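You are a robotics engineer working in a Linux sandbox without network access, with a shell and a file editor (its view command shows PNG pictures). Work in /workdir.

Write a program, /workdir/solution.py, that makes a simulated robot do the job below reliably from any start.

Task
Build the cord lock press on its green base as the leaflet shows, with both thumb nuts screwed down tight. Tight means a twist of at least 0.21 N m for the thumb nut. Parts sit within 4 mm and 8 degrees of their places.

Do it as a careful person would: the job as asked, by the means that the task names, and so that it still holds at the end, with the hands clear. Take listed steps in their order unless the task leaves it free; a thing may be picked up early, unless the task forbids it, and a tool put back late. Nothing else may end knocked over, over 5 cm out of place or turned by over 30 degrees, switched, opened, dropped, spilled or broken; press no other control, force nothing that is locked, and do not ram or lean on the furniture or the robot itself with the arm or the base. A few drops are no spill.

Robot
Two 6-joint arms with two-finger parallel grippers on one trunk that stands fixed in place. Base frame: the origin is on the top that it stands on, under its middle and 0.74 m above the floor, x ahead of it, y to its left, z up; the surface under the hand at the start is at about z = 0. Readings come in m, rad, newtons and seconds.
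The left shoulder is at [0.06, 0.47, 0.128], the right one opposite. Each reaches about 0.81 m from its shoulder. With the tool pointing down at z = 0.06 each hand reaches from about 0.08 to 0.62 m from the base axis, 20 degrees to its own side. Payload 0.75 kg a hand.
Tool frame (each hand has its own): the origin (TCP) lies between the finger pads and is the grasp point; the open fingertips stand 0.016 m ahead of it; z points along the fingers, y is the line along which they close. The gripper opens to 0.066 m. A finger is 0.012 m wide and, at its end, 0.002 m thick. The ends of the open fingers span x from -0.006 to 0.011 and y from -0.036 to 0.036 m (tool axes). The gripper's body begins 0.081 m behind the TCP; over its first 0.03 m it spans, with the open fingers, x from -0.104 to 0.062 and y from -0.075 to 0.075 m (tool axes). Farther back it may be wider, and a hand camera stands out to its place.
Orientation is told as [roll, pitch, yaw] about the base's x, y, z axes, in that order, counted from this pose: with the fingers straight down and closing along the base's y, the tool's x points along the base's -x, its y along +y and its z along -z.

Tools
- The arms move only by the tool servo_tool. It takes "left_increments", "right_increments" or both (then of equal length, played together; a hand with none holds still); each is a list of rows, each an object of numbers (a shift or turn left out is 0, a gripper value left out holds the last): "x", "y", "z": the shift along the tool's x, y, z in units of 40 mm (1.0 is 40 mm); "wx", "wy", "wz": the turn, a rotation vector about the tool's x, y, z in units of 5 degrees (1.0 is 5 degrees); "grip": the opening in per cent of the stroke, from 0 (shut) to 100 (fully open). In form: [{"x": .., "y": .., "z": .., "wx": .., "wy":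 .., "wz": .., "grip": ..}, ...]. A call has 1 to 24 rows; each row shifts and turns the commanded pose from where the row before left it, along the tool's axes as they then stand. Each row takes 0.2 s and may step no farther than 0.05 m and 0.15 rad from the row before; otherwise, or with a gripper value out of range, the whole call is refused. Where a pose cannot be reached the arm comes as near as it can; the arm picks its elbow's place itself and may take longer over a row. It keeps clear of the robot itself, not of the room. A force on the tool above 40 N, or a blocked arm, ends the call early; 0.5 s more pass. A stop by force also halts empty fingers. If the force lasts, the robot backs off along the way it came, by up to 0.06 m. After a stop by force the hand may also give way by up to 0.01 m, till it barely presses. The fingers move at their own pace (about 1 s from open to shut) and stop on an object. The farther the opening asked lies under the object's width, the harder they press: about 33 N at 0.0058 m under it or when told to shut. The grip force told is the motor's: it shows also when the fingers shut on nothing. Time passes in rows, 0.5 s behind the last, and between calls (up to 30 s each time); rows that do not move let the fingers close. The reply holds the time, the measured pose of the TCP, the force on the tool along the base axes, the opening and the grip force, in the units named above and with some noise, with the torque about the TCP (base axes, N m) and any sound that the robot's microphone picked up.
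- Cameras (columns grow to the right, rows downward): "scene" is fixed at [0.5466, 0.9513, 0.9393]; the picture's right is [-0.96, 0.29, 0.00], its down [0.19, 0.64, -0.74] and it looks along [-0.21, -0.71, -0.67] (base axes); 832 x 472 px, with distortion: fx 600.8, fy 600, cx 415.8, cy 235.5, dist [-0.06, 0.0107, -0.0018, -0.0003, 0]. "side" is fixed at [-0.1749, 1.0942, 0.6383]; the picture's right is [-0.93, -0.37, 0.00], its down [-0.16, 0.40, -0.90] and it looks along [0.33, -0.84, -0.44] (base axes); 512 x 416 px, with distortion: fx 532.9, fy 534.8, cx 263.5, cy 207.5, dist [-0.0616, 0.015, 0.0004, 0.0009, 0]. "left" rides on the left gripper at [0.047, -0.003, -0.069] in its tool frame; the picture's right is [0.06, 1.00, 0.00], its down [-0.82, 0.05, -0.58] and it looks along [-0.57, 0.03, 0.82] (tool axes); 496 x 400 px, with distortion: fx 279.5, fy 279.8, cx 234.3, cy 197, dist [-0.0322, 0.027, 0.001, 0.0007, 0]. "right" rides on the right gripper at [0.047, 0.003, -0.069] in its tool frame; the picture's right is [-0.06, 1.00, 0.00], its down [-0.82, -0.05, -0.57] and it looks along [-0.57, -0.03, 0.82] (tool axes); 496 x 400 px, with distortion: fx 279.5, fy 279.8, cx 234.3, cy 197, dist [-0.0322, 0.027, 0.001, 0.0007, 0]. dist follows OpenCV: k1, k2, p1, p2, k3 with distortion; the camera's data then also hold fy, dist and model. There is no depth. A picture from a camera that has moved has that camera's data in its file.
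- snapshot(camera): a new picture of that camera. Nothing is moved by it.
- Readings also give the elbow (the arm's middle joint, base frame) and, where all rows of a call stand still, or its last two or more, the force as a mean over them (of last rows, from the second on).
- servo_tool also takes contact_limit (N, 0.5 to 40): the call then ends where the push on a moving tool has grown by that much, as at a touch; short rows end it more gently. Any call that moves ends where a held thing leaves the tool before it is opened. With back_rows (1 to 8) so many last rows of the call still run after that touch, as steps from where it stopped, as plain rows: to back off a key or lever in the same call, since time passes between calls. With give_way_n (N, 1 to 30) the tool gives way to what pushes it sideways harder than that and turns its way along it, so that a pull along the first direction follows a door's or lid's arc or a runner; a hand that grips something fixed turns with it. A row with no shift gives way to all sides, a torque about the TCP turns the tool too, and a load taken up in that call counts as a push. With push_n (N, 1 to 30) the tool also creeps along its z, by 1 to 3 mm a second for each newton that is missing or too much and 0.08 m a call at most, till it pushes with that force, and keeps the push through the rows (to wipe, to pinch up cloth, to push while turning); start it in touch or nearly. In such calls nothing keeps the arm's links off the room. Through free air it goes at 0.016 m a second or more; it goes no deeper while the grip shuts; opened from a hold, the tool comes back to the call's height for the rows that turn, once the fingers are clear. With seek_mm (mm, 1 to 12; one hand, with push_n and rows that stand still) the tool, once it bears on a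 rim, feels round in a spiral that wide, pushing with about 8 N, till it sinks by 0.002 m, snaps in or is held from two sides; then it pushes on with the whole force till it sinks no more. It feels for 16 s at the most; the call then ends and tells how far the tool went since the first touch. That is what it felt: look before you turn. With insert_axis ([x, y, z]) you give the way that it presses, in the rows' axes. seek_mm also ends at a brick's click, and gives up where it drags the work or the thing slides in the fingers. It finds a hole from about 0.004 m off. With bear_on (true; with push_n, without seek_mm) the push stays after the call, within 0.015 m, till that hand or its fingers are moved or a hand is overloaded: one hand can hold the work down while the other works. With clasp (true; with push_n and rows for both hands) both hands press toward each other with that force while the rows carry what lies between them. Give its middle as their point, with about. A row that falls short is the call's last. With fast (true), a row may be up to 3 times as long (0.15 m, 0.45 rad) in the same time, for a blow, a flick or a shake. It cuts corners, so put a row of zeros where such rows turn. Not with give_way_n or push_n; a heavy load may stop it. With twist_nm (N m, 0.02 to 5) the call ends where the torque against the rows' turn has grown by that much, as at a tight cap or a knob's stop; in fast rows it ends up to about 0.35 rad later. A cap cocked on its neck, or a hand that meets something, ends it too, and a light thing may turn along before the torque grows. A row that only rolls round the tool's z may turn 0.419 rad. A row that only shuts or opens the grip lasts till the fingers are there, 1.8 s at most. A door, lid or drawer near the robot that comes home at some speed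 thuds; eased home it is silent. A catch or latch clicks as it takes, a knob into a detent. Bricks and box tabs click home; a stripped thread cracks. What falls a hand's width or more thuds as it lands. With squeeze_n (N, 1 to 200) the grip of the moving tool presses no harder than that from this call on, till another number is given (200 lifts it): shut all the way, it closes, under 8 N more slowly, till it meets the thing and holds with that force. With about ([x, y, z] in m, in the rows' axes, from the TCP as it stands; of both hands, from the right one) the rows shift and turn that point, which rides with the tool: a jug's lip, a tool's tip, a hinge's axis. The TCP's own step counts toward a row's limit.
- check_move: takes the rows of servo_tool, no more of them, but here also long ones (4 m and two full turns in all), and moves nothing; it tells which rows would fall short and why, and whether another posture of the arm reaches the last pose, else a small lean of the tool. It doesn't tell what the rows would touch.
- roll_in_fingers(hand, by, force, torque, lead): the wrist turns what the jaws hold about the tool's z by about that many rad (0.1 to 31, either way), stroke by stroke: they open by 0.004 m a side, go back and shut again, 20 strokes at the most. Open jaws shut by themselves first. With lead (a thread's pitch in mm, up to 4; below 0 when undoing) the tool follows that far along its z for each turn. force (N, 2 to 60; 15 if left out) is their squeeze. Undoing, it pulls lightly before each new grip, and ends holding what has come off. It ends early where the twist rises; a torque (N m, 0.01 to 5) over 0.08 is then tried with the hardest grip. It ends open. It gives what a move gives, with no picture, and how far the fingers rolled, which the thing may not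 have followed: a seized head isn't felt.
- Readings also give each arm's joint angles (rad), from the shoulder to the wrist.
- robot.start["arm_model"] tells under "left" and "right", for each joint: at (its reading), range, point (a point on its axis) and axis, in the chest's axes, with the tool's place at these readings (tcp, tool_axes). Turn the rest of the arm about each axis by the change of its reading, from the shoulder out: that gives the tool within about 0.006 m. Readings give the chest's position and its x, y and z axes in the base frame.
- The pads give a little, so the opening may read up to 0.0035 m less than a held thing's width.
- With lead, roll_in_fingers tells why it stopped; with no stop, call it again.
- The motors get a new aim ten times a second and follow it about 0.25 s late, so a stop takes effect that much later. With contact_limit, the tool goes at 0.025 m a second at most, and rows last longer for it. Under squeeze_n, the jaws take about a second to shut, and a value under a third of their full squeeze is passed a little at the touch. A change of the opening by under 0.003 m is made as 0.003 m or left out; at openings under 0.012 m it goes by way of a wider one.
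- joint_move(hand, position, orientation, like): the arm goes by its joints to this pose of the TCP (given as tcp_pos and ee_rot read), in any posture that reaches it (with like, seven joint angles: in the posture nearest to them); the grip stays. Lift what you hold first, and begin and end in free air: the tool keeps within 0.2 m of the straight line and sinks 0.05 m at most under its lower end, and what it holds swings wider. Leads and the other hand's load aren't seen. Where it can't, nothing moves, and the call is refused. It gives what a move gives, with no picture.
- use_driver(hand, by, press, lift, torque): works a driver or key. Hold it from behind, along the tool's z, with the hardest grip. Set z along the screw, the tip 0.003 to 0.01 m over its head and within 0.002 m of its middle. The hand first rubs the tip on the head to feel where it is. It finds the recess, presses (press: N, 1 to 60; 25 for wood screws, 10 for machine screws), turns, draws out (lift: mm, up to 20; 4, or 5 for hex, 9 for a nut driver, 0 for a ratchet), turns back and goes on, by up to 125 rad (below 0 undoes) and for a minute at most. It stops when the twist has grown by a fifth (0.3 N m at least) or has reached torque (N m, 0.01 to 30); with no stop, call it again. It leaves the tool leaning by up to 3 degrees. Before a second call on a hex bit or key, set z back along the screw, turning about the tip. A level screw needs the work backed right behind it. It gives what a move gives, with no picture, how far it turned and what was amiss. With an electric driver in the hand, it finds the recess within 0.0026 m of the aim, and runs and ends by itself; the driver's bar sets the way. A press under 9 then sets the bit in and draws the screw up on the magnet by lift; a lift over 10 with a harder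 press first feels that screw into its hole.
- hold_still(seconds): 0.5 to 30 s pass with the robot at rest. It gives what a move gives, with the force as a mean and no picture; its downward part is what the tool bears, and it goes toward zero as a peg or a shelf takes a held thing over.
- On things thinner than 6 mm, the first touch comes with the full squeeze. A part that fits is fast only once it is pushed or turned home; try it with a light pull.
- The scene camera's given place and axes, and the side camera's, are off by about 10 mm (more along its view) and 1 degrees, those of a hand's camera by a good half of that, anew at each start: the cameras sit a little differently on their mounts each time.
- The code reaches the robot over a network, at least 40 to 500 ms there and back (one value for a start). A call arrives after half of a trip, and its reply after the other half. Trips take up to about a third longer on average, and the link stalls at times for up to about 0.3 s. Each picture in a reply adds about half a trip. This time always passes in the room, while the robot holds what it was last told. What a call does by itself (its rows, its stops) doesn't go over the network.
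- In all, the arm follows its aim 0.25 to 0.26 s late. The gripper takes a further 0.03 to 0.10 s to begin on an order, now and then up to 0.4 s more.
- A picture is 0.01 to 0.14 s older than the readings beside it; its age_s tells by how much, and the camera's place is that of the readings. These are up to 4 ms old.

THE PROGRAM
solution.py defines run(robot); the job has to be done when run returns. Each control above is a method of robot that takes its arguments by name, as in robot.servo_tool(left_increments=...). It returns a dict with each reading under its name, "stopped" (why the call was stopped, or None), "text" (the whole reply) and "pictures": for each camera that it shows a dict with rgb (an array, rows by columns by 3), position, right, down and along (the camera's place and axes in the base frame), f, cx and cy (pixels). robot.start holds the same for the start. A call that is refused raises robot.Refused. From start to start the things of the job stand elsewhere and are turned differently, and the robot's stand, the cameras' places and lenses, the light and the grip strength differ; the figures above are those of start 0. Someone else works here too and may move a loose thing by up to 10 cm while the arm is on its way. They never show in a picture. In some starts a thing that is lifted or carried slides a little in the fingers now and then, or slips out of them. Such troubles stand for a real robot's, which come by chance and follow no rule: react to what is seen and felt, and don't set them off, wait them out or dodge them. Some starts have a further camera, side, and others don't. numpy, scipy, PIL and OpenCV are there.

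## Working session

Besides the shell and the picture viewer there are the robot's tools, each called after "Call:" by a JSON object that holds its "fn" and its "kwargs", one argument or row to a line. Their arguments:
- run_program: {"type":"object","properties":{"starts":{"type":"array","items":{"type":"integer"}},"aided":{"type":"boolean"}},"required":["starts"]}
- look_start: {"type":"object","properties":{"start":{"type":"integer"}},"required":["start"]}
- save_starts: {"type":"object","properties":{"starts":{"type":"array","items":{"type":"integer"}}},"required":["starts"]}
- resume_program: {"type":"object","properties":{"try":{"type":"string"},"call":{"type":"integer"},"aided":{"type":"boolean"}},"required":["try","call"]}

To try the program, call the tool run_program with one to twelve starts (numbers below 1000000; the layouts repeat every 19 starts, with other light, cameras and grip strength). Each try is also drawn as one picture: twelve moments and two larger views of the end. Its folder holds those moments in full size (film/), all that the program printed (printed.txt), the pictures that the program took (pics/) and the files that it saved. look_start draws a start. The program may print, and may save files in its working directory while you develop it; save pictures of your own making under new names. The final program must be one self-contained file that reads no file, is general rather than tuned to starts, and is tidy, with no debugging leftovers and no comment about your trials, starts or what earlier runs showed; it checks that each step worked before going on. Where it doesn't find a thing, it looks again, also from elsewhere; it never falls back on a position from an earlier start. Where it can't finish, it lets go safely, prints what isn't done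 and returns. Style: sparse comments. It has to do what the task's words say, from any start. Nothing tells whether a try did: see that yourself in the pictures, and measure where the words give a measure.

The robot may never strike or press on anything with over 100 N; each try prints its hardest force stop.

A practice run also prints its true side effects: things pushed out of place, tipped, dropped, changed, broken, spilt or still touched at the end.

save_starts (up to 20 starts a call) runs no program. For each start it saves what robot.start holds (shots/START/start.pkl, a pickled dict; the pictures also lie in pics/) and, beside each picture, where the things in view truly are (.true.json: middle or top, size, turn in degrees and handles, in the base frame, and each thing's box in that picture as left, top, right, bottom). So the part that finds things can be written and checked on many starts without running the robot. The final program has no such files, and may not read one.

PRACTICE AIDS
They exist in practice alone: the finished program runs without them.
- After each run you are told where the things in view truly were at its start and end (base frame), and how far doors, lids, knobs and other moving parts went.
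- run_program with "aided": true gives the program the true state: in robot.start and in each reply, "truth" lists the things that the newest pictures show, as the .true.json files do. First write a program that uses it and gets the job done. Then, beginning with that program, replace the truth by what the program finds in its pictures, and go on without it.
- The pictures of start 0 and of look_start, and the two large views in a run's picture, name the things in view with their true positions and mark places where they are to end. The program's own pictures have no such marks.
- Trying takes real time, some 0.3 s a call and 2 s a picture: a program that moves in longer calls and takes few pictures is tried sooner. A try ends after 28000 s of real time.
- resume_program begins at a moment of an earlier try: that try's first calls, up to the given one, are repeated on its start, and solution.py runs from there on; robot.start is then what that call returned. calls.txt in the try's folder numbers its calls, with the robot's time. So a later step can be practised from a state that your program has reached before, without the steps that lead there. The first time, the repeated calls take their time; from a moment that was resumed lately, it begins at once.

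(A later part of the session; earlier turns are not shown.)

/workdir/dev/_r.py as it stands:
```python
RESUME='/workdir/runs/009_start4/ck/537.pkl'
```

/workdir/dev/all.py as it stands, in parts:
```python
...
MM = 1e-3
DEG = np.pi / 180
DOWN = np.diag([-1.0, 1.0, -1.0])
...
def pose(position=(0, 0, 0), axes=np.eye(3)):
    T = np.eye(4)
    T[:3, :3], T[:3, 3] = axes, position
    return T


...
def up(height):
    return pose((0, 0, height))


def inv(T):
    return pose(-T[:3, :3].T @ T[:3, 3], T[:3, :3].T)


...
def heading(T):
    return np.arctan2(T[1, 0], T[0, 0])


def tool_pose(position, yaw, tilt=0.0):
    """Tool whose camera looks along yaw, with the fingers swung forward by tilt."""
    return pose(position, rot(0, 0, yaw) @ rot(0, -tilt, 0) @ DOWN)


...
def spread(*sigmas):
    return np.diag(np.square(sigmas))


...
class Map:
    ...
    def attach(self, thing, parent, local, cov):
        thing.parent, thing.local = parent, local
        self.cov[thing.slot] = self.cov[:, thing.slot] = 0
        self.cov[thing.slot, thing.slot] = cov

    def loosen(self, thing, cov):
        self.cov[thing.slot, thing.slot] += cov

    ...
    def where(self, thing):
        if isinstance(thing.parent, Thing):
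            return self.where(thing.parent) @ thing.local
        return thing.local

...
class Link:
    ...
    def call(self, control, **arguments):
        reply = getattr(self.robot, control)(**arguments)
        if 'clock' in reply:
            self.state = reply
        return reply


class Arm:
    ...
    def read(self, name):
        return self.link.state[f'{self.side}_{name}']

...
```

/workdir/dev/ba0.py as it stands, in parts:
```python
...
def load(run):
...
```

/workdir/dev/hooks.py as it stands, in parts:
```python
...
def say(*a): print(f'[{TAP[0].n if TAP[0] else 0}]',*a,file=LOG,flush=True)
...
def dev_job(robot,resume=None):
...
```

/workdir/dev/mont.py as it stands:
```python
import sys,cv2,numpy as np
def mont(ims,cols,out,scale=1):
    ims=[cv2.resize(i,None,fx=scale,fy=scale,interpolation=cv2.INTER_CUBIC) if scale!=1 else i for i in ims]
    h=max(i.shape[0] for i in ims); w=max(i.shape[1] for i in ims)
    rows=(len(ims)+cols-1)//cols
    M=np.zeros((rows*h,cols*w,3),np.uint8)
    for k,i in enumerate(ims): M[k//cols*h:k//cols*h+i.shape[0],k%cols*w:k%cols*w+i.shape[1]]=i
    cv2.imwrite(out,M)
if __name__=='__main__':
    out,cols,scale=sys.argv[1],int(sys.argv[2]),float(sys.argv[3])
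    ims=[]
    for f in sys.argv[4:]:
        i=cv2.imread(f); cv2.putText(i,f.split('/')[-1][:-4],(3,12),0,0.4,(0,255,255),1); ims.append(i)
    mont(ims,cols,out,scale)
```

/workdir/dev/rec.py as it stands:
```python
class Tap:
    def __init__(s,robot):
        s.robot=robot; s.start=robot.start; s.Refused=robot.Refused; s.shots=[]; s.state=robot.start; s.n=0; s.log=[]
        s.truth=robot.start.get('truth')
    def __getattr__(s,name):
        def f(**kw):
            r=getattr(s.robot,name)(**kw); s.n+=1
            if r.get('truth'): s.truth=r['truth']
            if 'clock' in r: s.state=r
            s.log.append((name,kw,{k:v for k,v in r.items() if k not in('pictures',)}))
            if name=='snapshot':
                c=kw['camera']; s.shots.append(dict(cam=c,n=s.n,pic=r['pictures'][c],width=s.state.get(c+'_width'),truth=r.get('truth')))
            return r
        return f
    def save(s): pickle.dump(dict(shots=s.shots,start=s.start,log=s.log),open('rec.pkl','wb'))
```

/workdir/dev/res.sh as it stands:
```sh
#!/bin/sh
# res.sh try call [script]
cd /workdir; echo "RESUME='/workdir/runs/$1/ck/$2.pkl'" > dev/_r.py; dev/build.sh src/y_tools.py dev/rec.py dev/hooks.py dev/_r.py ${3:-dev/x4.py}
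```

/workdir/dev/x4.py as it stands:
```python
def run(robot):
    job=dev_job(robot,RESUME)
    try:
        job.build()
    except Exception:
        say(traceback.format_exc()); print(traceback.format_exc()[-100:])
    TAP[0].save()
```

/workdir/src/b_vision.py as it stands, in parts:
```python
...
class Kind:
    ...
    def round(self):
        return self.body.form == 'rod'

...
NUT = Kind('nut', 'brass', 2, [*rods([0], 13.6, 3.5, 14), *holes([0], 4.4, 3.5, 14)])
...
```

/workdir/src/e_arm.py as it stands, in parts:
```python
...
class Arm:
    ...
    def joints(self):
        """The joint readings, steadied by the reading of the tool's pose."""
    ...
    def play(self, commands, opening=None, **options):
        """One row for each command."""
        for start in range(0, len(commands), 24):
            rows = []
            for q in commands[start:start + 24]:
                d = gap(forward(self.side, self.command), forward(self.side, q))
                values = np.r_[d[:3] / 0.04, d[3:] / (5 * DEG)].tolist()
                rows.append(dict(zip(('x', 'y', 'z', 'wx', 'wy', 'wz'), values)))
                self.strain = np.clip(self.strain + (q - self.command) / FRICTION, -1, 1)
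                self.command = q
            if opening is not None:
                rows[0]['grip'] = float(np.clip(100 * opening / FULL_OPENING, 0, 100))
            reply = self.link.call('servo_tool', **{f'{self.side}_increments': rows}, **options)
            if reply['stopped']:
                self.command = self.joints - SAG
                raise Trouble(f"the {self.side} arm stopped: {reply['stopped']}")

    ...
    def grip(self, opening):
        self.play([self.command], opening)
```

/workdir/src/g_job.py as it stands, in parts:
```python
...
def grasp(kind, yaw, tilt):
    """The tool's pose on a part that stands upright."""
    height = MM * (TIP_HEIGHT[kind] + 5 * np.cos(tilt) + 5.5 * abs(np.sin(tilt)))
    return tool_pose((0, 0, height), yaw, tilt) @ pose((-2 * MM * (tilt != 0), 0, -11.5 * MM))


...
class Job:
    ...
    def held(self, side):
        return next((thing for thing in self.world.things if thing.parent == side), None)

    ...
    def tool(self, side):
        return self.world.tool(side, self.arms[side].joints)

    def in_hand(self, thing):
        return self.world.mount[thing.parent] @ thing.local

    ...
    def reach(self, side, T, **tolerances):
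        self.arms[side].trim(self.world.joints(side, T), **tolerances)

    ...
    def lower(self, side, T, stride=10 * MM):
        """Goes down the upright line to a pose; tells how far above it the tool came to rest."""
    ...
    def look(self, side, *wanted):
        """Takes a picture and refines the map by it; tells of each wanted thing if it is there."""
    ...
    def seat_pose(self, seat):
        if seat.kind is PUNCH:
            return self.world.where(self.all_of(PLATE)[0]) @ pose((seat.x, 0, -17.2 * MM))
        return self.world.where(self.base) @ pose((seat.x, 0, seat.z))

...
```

```bash
cd /workdir; cut -c1-200 runs/012_start4/log.txt | grep -v 'route .* 0.0$'
```

```text
[537] CHECKPOINT t=724 real=1
[537] pick left bar [0.48 0.08] [ 0.17  0.   -0.98]
[540] look bar=False [483.71  77.96  -0.04] -87.0 T[0.43, 0.1, 0.007] -88.0 0 missing: ['bar', 'holder']
[540] TROUBLE the bar is not where it was
[587] CHECKPOINT t=802 real=88
[587] pick left bar [0.43 0.1 ] [ 0.  0. -1.]
[590] look bar=True [430.65  99.3    0.01] -87.8 T[0.43, 0.1, 0.007] -88.0 0 missing: []
[592]   trim n=0 [ 0.3  -0.03  4.08]
[595] look bar=True [430.68  99.89  -0.05] -87.9 T[0.43, 0.1, 0.007] -88.0 0 missing: []
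[600]   trim n=5 [1.34 0.03 7.36]
[601] gripped 0.033 33.0
[604] look bar=True hand [ 0.06 -0.3  19.71] axis [ -0.05  -0.4  -57.29] missing: []
[604] place 0.0 1.0140304444358355 0 0
[606] look bar=True hand [ 0.12 -0.31 19.57] axis [ -0.11  -0.39 -57.29] base=True [139.87 -42.03   0.15] -92.9 T[0.14, -0.04, 0.067] -93.0 0 missing: ['punch']
[606] route left 3 0.00037122299040988176
[608] look bar=True hand [ 0.1  -0.32 19.59] axis [ -0.06  -0.32 -57.29] base=True [139.01 -42.01   0.15] -92.8 T[0.14, -0.04, 0.067] -93.0 0 missing: []
[617]   trim n=7 [ 0.83 -0.15  8.64]
[618] look bar=True hand [ 0.11 -0.29 19.61] axis [ -0.07  -0.32 -57.29] missing: []
[619]   trim n=1 [0.46 1.83 5.99]
[620]   at [0.28 0.17 2.26] F [-0.8, -2.8, 2.5] lag [-3.89  5.43  9.54  4.54 -5.2  -5.9 ]
[621]   at [ 0.35  0.31 -3.9 ] F [-0.8, -2.1, 2.6] lag [-3.59  5.24  1.45  5.75  1.97 -4.34]
[622]   at [ 0.14 -0.25  0.42] F [0.1, -1.8, 1.9] lag [-3.11  4.66  7.18  4.96 -2.64  5.31]
[623]   at [ 0.05 -0.1   0.26] F [2.0, -7.4, 8.9] lag [-3.22  4.72 10.98  4.94 -6.07  5.38]
[625] look bar=True [139.1  -42.28 107.71] -92.8 T[0.14, -0.04, 0.115] -93.0 0 missing: []
[628] look bar=True [139.3  -42.18 107.53] -93.0 T[0.14, -0.04, 0.115] -93.0 0 base=True [139.62 -42.31   0.16] -93.0 T[0.14, -0.04, 0.067] -93.0 0 missing: []
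[628] SEATED bar [-0.11 -0.33 -0.63  0.16 -1.96 -0.15]
[628] CHECKPOINT t=859 real=155
[628] pick right nut [ 0.46 -0.08] [ 0.  0. -1.]
[632] look nut=True [456.53 -84.1   -0.21] T[0.456, -0.082, 0.007] 115.0 0 missing: []
[634]   trim n=0 [0.92 2.   6.6 ]
[637] look nut=True [456.51 -83.76  -0.24] T[0.456, -0.082, 0.007] 115.0 0 missing: []
[642]   trim n=5 [1.72 0.93 8.22]
[643] gripped 0.0262 33.1
[646] look nut=True hand [-1.6   0.38 21.27] axis [ -1.12   0.03 -57.28] missing: []
[646] place 0.07200000000000001 0.8449675465384772 0.0 0
[648] look nut=True hand [-1.58  0.44 21.07] axis [ -1.47   0.07 -57.28] base=True [140.4  -41.33   0.23] -92.9 T[0.14, -0.04, 0.067] -93.0 0 missing: []
[651]   trim n=1 [ 0.99 -0.11  7.96]
[652] look nut=True hand [-1.41  0.43 20.98] axis [ -1.77   0.1  -57.27] base=True [140.08 -41.53   0.24] -92.8 T[0.14, -0.04, 0.067] -93.0 0 missing: []
[653]   trim n=1 [ 0.46 -0.1   3.21]
[653] CHECKPOINT t=897 real=195
[653] Traceback (most recent call last):
  File "solution.py", line 1625, in run
    job.build()
    ~~~~~~~~~^^
  File "solution.py", line 1490, in build
    self.advance(seat.kind)
    ~~~~~~~~~~~~^^^^^^^^^^^
  File "solution.py", line 1363, in advance
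    self.place(side, thing, seat)
    ~~~~~~~~~~^^^^^^^^^^^^^^^^^^^
  File "solution.py", line 1452, in place
    raise KeyError('nut')
KeyError: 'nut'
```

```bash
cd /workdir; cat > dev/x5.py <<'E'
def tell(job,side,tag):
    job.look(side); T=job.tool(side); a=job.arms[side]
    tr=[t for t in TAP[0].truth if t['name'] in('thumb nut','press base','palm bar') and t['centre'][2]>.05]
    say(tag,'tool',T[:3,3]*1e3,'yaw %.1f'%(heading(T)/DEG),'z',T[:3,2]/DEG,'w',a.opening,'F',a.read('contact_force'),a.read('ft_torque'),[(t['name'][:5],t['centre'],t['yaw'],t.get('tilt')) for t in tr])
def run(robot):
    job=dev_job(robot,RESUME); side='right'; arm=job.arms[side]; thing=job.held(side); seat=job.seats[-1]
    try:
        def at(z): return up(z-seat.z)@job.seat_pose(seat)@inv(job.in_hand(thing))
        tell(job,side,'start')
        say('left',job.lower(side,at(127*MM),4*MM))
        tell(job,side,'down')
        for i in range(3):
            r=job.link.call('roll_in_fingers',hand=side,by=6.28,force=15,torque=0.3,lead=1.25); say(r['text'][:700], [k for k in r if not k.startswith(('left','right'))])
            if i==0: job.world.attach(thing,job.base,pose((seat.x,0,.13)),spread(.5*MM,.5*MM,3*MM,.01,.01,0))
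            tell(job,side,'rolled')
    except Exception:
        say(traceback.format_exc()); print(traceback.format_exc()[-100:])
    TAP[0].save()
E
dev/res.sh 012_start4 653 dev/x5.py
```

```text
(no output)
```

Call:
{"fn": "resume_program", "kwargs": {
  "try": "012_start4",
  "call": 653,
  "aided": true
}}

```text
start 4: the program ran to its end; ended at 1084 s after 11 calls; force stops 0; side effects: none; picture: runs/013_start4/film.png
truly, at the start (base frame, m): press base middle [0.14, -0.04, 0.067], turned -93.0 degrees; press nest middle [0.383, -0.096, 0.013], turned 90.0 degrees; brass punch middle [0.222, -0.296, 0.019], turned -95.0 degrees; press nest middle [0.163, 0.224, 0.013], turned -156.0 degrees; brass punch middle [0.289, -0.102, 0.019], turned -29.0 degrees; press nest middle [0.389, -0.043, 0.013], turned 42.0 degrees; brass punch middle [0.459, -0.189, 0.019], turned -12.0 degrees; stop collar middle [0.26, 0.192, 0.01], turned 174.0 degrees; return spring middle [0.469, 0.204, 0.023], turned -154.0 degrees; stop collar middle [0.294, -0.023, 0.01], turned -167.0 degrees; return spring middle [0.429, -0.147, 0.023], turned -173.0 degrees; punch plate middle [0.329, 0.101, 0.006], turned -81.0 degrees; palm bar middle [0.483, 0.079, 0.007], turned -87.0 degrees; thumb nut middle [0.456, -0.082, 0.007], turned 115.0 degrees; thumb nut middle [0.341, -0.247, 0.007], turned 94.0 degrees; punch holder middle [0.31, -0.17, 0.012], turned 0.0 degrees
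truly, at the end (base frame, m): press base middle [0.14, -0.04, 0.067], turned -93.0 degrees; press nest middle [0.142, -0.004, 0.028], turned -93.0 degrees; brass punch middle [0.137, -0.076, 0.089], turned 171.0 degrees; press nest middle [0.14, -0.04, 0.028], turned 81.0 degrees; press nest middle [0.138, -0.075, 0.028], turned -25.0 degrees; stop collar middle [0.136, -0.112, 0.032], turned -137.0 degrees; stop collar middle [0.144, 0.032, 0.032], turned -143.0 degrees; punch plate middle [0.14, -0.039, 0.092], turned -93.0 degrees; palm bar middle [0.14, -0.04, 0.115], turned -94.0 degrees; thumb nut middle [0.136, -0.112, 0.134], turned -58.0 degrees; thumb nut middle [0.341, -0.247, 0.007], turned 94.0 degrees; punch holder middle [0.31, -0.17, 0.012], turned 0.0 degrees; large housing middle [0.26, 0.49, 0.018], turned -85.0 degrees; large housing middle [0.245, 0.405, 0.018], turned -106.0 degrees; large housing middle [0.27, 0.335, 0.018], turned -82.0 degrees; large spring middle [0.43, 0.433, 0.021], turned -90.0 degrees
```

```bash
cd /workdir; cut -c1-900 runs/013_start4/log.txt | grep -v 'route .* 0.0$'
```

```text
[654] look missing: []
[654] start tool [ 137.46 -115.6   158.71] yaw -92.7 z [ -0.01   1.6  -57.27] w 0.0262 F [0.2, 1.2, 2.9] [-0.13, 0.08, -0.1] [('press', [0.14, -0.04, 0.067], -93.0, 0), ('palm ', [0.14, -0.04, 0.115], -93.0, 0), ('thumb', [0.137, -0.112, 0.144], 22.0, 2)]
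[655]   at [ 0.39 -1.28 -1.12] F [1.5, 3.7, 2.8] lag [ 9.96  2.52 11.53 -3.79 -4.84 14.98]
[656]   at [ 0.67 -0.13  1.81] F [0.9, 1.3, 1.7] lag [11.37  5.99  9.42 -3.54 -1.52 15.1 ]
[657]   at [0.37 0.25 1.91] F [0.8, -1.5, 7.3] lag [ 11.64   5.44  16.71  -3.34 -10.02  14.97]
[657] left 0.0019074544376293523
[658] look missing: []
[658] down tool [ 137.1  -115.05  150.49] yaw -92.9 z [  0.07   1.72 -57.27] w 0.0262 F [0.8, -1.5, 7.3] [-0.15, 0.01, 0.13] [('press', [0.14, -0.04, 0.067], -93.0, 0), ('palm ', [0.14, -0.04, 0.115], -93.0, 0), ('thumb', [0.136, -0.112, 0.136], 21.0, 0)]
[659] clock: 973.7
left_tcp_pos: [0.2675, 0.4464, 0.2713]
left_ee_rot: [-0.026, -0.023, -0.063]
left_contact_force: [-0.2, 0.4, -0.4]
left_mean force: [0.04, 0.1, -0.01]
left_ft_torque: [0.0, 0.0, 0.02]
left_width: 0.0439
left_finger_force: 0.1
left_joint angles: [0.089, -0.499, 0.0, 1.899, 0.026, 1.719, 0.03]
left_elbow: [-0.031, 0.4781, 0.42]
right_tcp_pos: [0.129, -0.1155, 0.1461]
right_ee_rot: [-0.121, 0.011, -1.771]
right_contact_force: [0.7, 0.2, 1.0]
right_mean force: [0.84, -0.1, 1.56]
right_ft_torque: [0.02, -0.04, 0.25]
right_width: 0.0656
right_finger_force: 0.0
right_joint angles: [1.311, 0.038, 0.0, 1.806, 0.126, 1.295, 3.047]
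right_elbow: [0.078, -0.4008, 0.426]
chest position: [0.00 ['stopped', 'text', 'clock', 'chest position', 'chest axes', 'fingers rolled', 'strokes', 'truth', 'pictures']
[660] look missing: []
[660] rolled tool [ 135.59 -113.43  140.8 ] yaw 79.5 z [ -1.52   0.57 -57.27] w 0.0656 F [0.7, 0.2, 1.0] [0.02, -0.04, 0.25] [('press', [0.14, -0.04, 0.067], -93.0, 0), ('palm ', [0.14, -0.04, 0.115], -93.0, 0), ('thumb', [0.136, -0.112, 0.135], 38.0, 0)]
[661] clock: 1014.9
left_tcp_pos: [0.2675, 0.4465, 0.2713]
left_ee_rot: [-0.026, -0.023, -0.063]
left_contact_force: [0.5, 0.1, 0.0]
left_ft_torque: [-0.01, 0.0, -0.02]
left_width: 0.0439
left_finger_force: 0.1
left_joint angles: [0.089, -0.499, 0.0, 1.899, 0.026, 1.719, 0.03]
left_elbow: [-0.031, 0.4781, 0.42]
right_tcp_pos: [0.1305, -0.1177, 0.1431]
right_ee_rot: [-0.129, 0.042, -1.401]
right_contact_force: [1.6, 5.1, 1.3]
right_ft_torque: [0.09, -0.1, 0.14]
right_width: 0.0262
right_finger_force: 12.3
right_joint angles: [1.299, 0.047, 0.0, 1.806, 0.14, 1.307, 2.658]
right_elbow: [0.08, -0.3989, 0.425]
chest position: [0.0001, -0.0001, 0.128]
chest axes: [[1.0, 0.0, 0.0], [0.0, 1.0, 0.0], [0.0, ['stopped', 'text', 'clock', 'chest position', 'chest axes', 'fingers rolled', 'strokes', 'truth', 'pictures']
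[662] look missing: []
[662] rolled tool [ 136.69 -115.97  137.8 ] yaw 100.8 z [ -2.35  -0.44 -57.25] w 0.0262 F [1.6, 5.1, 1.3] [0.09, -0.1, 0.14] [('press', [0.14, -0.04, 0.067], -93.0, 0), ('palm ', [0.14, -0.04, 0.115], -93.0, 3), ('thumb', [0.136, -0.112, 0.134], -57.0, 0)]
[663] clock: 1083.5
left_tcp_pos: [0.2675, 0.4465, 0.2713]
left_ee_rot: [-0.026, -0.022, -0.061]
left_contact_force: [-0.5, -0.7, -0.1]
left_mean force: [0.14, -0.04, 0.08]
left_ft_torque: [-0.01, -0.01, 0.0]
left_width: 0.0439
left_finger_force: 0.1
left_joint angles: [0.089, -0.499, 0.0, 1.899, 0.026, 1.719, 0.031]
left_elbow: [-0.031, 0.4781, 0.42]
right_tcp_pos: [0.1297, -0.1156, 0.1307]
right_ee_rot: [-0.142, -0.011, -1.793]
right_contact_force: [0.4, 0.8, 3.3]
right_mean force: [0.75, 1.23, 2.37]
right_ft_torque: [-0.04, 0.02, 0.23]
right_width: 0.066
right_finger_force: 0.2
right_joint angles: [1.299, 0.065, 0.0, 1.829, 0.147, 1.267, 3.047]
right_elbow: [0.0811, -0.3938, 0.424]
chest positi ['stopped', 'text', 'clock', 'chest position', 'chest axes', 'fingers rolled', 'strokes', 'truth', 'pictures']
[664] look missing: []
[664] rolled tool [ 135.99 -114.07  124.89] yaw 78.4 z [ -2.93  -0.41 -57.22] w 0.066 F [0.4, 0.8, 3.3] [-0.04, 0.02, 0.23] [('press', [0.14, -0.04, 0.067], -93.0, 0), ('palm ', [0.14, -0.04, 0.115], -94.0, 0), ('thumb', [0.136, -0.112, 0.134], -58.0, 0)]
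```

```bash
cd /workdir; python - <<'E'
import pickle
d=pickle.load(open('runs/013_start4/rec.pkl','rb'))
for n,kw,r in d['log']:
    if n=='roll_in_fingers': print(r['stopped'],r['fingers rolled'],r['strokes'],repr(r['text'][r['text'].index('chest axes'):][70:]))
E
cd runs/013_start4/ov; python ../../../dev/mont.py /workdir/dev/v.png 3 0.72 *.jpg
```

```text
None 5.969 5 's rolled: 5.969\nstrokes: 5'
the arm has no room for the strokes 1.71 4 's rolled: 1.71\nstrokes: 4\nstopped: the arm has no room for the strokes'
None 0.052 3 's rolled: 0.052\nstrokes: 3'
```

View /workdir/dev/v.png

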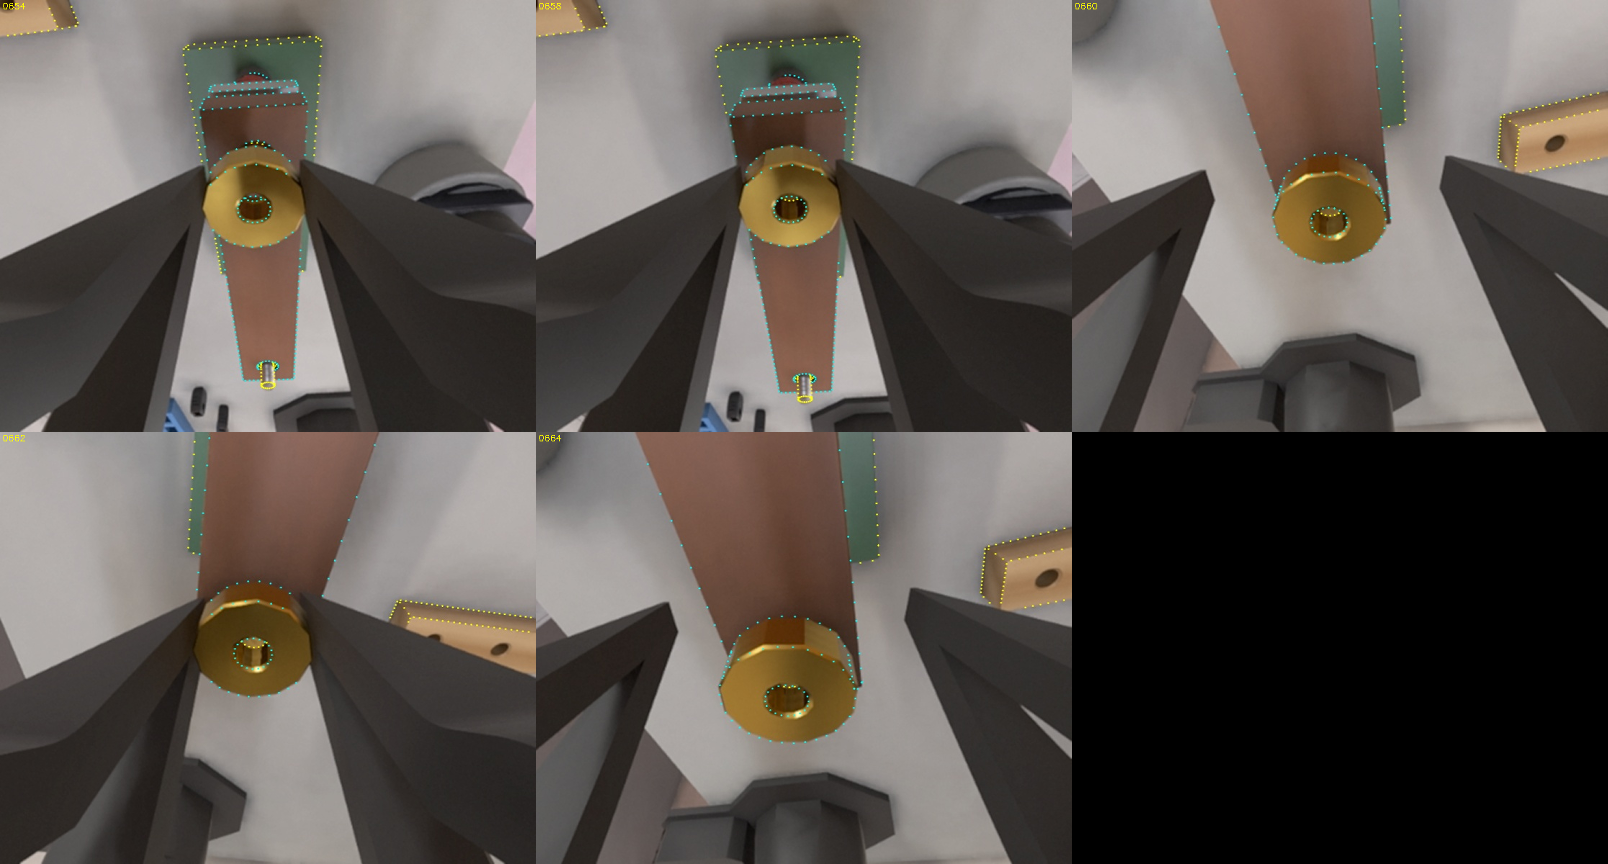

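```bash
cd /workdir; python - <<'E'
s=open('src/e_arm.py').read()
s=s.replace("values = np.r_[d[:3] / 0.04, d[3:] / (5 * DEG)].tolist()","values = np.r_[d[:3] / 0.04, d[3:] / (5 * DEG)].round(9).tolist()")
open('src/e_arm.py','w').write(s)
E
cat > dev/x5.py <<'E'
def tell(job,side,tag):
    T=job.tool(side); a=job.arms[side]
    tr=[t for t in TAP[0].truth if t['name'] in('thumb nut','press base') and t['centre'][2]>.05]
    say(tag,'tool',T[:3,3]*1e3,'q6 %.3f lag %.0f'%(a.joints[5],1e3*(a.command[5]-a.joints[5])),'w',a.opening,'F',a.read('contact_force'),'Tz',a.read('ft_torque')[2],[(t['name'][:1],t['centre'],t['yaw'],t.get('tilt')) for t in tr])
    return [t for t in tr if t['name']=='thumb nut'][0]
def run(robot):
    job=dev_job(robot,RESUME); side='right'; arm=job.arms[side]; thing=job.held(side); seat=job.seats[-1]
    def roll(to,rate=0.4,**o):
        e=arm.command.copy(); e[5]=to; n=int(abs(to-arm.command[5])/rate)+1
        arm.play(list(np.linspace(arm.command,e,n+1)[1:]),**o)
    try:
        def at(z): return up(z-seat.z)@job.seat_pose(seat)@inv(job.in_hand(thing))
        say('left',job.lower(side,at(127*MM),4*MM)); job.look(side)
        tell(job,side,'down')
        roll(1.5); tell(job,side,'turned')
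        job.world.attach(thing,job.base,pose((seat.x,0,.129)),spread(.3*MM,.3*MM,1*MM,.003,.003,0))
        for i in range(20):
            arm.grip(0.04); roll(-1.5)
            job.world.loosen(thing,spread(0,0,.7*MM,0,0,0)); job.look(side,thing)
            T=job.tool(side); goal=job.world.where(thing)@grasp(NUT,0,0); goal=tool_pose(goal[:3,3],heading(T@pose(axes=DOWN)))
            say('miss',(T[:3,3]-goal[:3,3])*1e3,T[:3,2]/DEG); job.reach(side,goal,sideways=.8*MM,tries=3)
            arm.grip(0.0); t=tell(job,side,'gripped')
            if t['centre'][2]>.1305:
                roll(1.5); tell(job,side,'turned')
            else:
                while arm.command[5]<1.5:
                    roll(arm.command[5]+.1,.05); tell(job,side,'   step')
                    if abs(arm.read('ft_torque')[2])>0.75 or abs([t for t in TAP[0].truth if t['name']=='press base'][0]['yaw']+93)>8: raise KeyError('done')
    except Exception:
        say(traceback.format_exc()[-200:])
    try:
        arm.grip(0.045); job.look(side); tell(job,side,'end')
    except Exception: pass
    TAP[0].save()
E
dev/res.sh 012_start4 653 dev/x5.py
```

```text
(no output)
```

Call:
{"fn": "resume_program", "kwargs": {
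  "try": "012_start4",
  "call": 653,
  "aided": true
}}

```text
start 4: the program ran to its end; ended at 1370 s after 398 calls; force stops 0; side effects: none; picture: runs/014_start4/film.png
truly, at the start (base frame, m): press base middle [0.14, -0.04, 0.067], turned -93.0 degrees; press nest middle [0.383, -0.096, 0.013], turned 90.0 degrees; brass punch middle [0.222, -0.296, 0.019], turned -95.0 degrees; press nest middle [0.163, 0.224, 0.013], turned -156.0 degrees; brass punch middle [0.289, -0.102, 0.019], turned -29.0 degrees; press nest middle [0.389, -0.043, 0.013], turned 42.0 degrees; brass punch middle [0.459, -0.189, 0.019], turned -12.0 degrees; stop collar middle [0.26, 0.192, 0.01], turned 174.0 degrees; return spring middle [0.469, 0.204, 0.023], turned -154.0 degrees; stop collar middle [0.294, -0.023, 0.01], turned -167.0 degrees; return spring middle [0.429, -0.147, 0.023], turned -173.0 degrees; punch plate middle [0.329, 0.101, 0.006], turned -81.0 degrees; palm bar middle [0.483, 0.079, 0.007], turned -87.0 degrees; thumb nut middle [0.456, -0.082, 0.007], turned 115.0 degrees; thumb nut middle [0.341, -0.247, 0.007], turned 94.0 degrees; punch holder middle [0.31, -0.17, 0.012], turned 0.0 degrees
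truly, at the end (base frame, m): press base middle [0.143, -0.037, 0.067], turned -91.0 degrees; press nest middle [0.144, -0.001, 0.028], turned -91.0 degrees; press nest middle [0.143, -0.038, 0.028], turned 83.0 degrees; press nest middle [0.142, -0.073, 0.028], turned -24.0 degrees; stop collar middle [0.142, -0.109, 0.032], turned -135.0 degrees; stop collar middle [0.144, 0.035, 0.032], turned -141.0 degrees; return spring middle [0.143, -0.11, 0.064], turned -54.0 degrees; punch plate middle [0.143, -0.037, 0.092], turned -91.0 degrees; palm bar middle [0.145, -0.038, 0.122], turned -92.0 degrees; thumb nut middle [0.142, -0.109, 0.125], turned -129.0 degrees; thumb nut middle [0.341, -0.247, 0.007], turned 94.0 degrees; punch holder middle [0.31, -0.17, 0.012], turned 0.0 degrees; large housing middle [0.26, 0.49, 0.018], turned -85.0 degrees; large housing middle [0.245, 0.405, 0.018], turned -106.0 degrees; large housing middle [0.27, 0.335, 0.018], turned -82.0 degrees; large spring middle [0.43, 0.433, 0.021], turned -90.0 degrees
```

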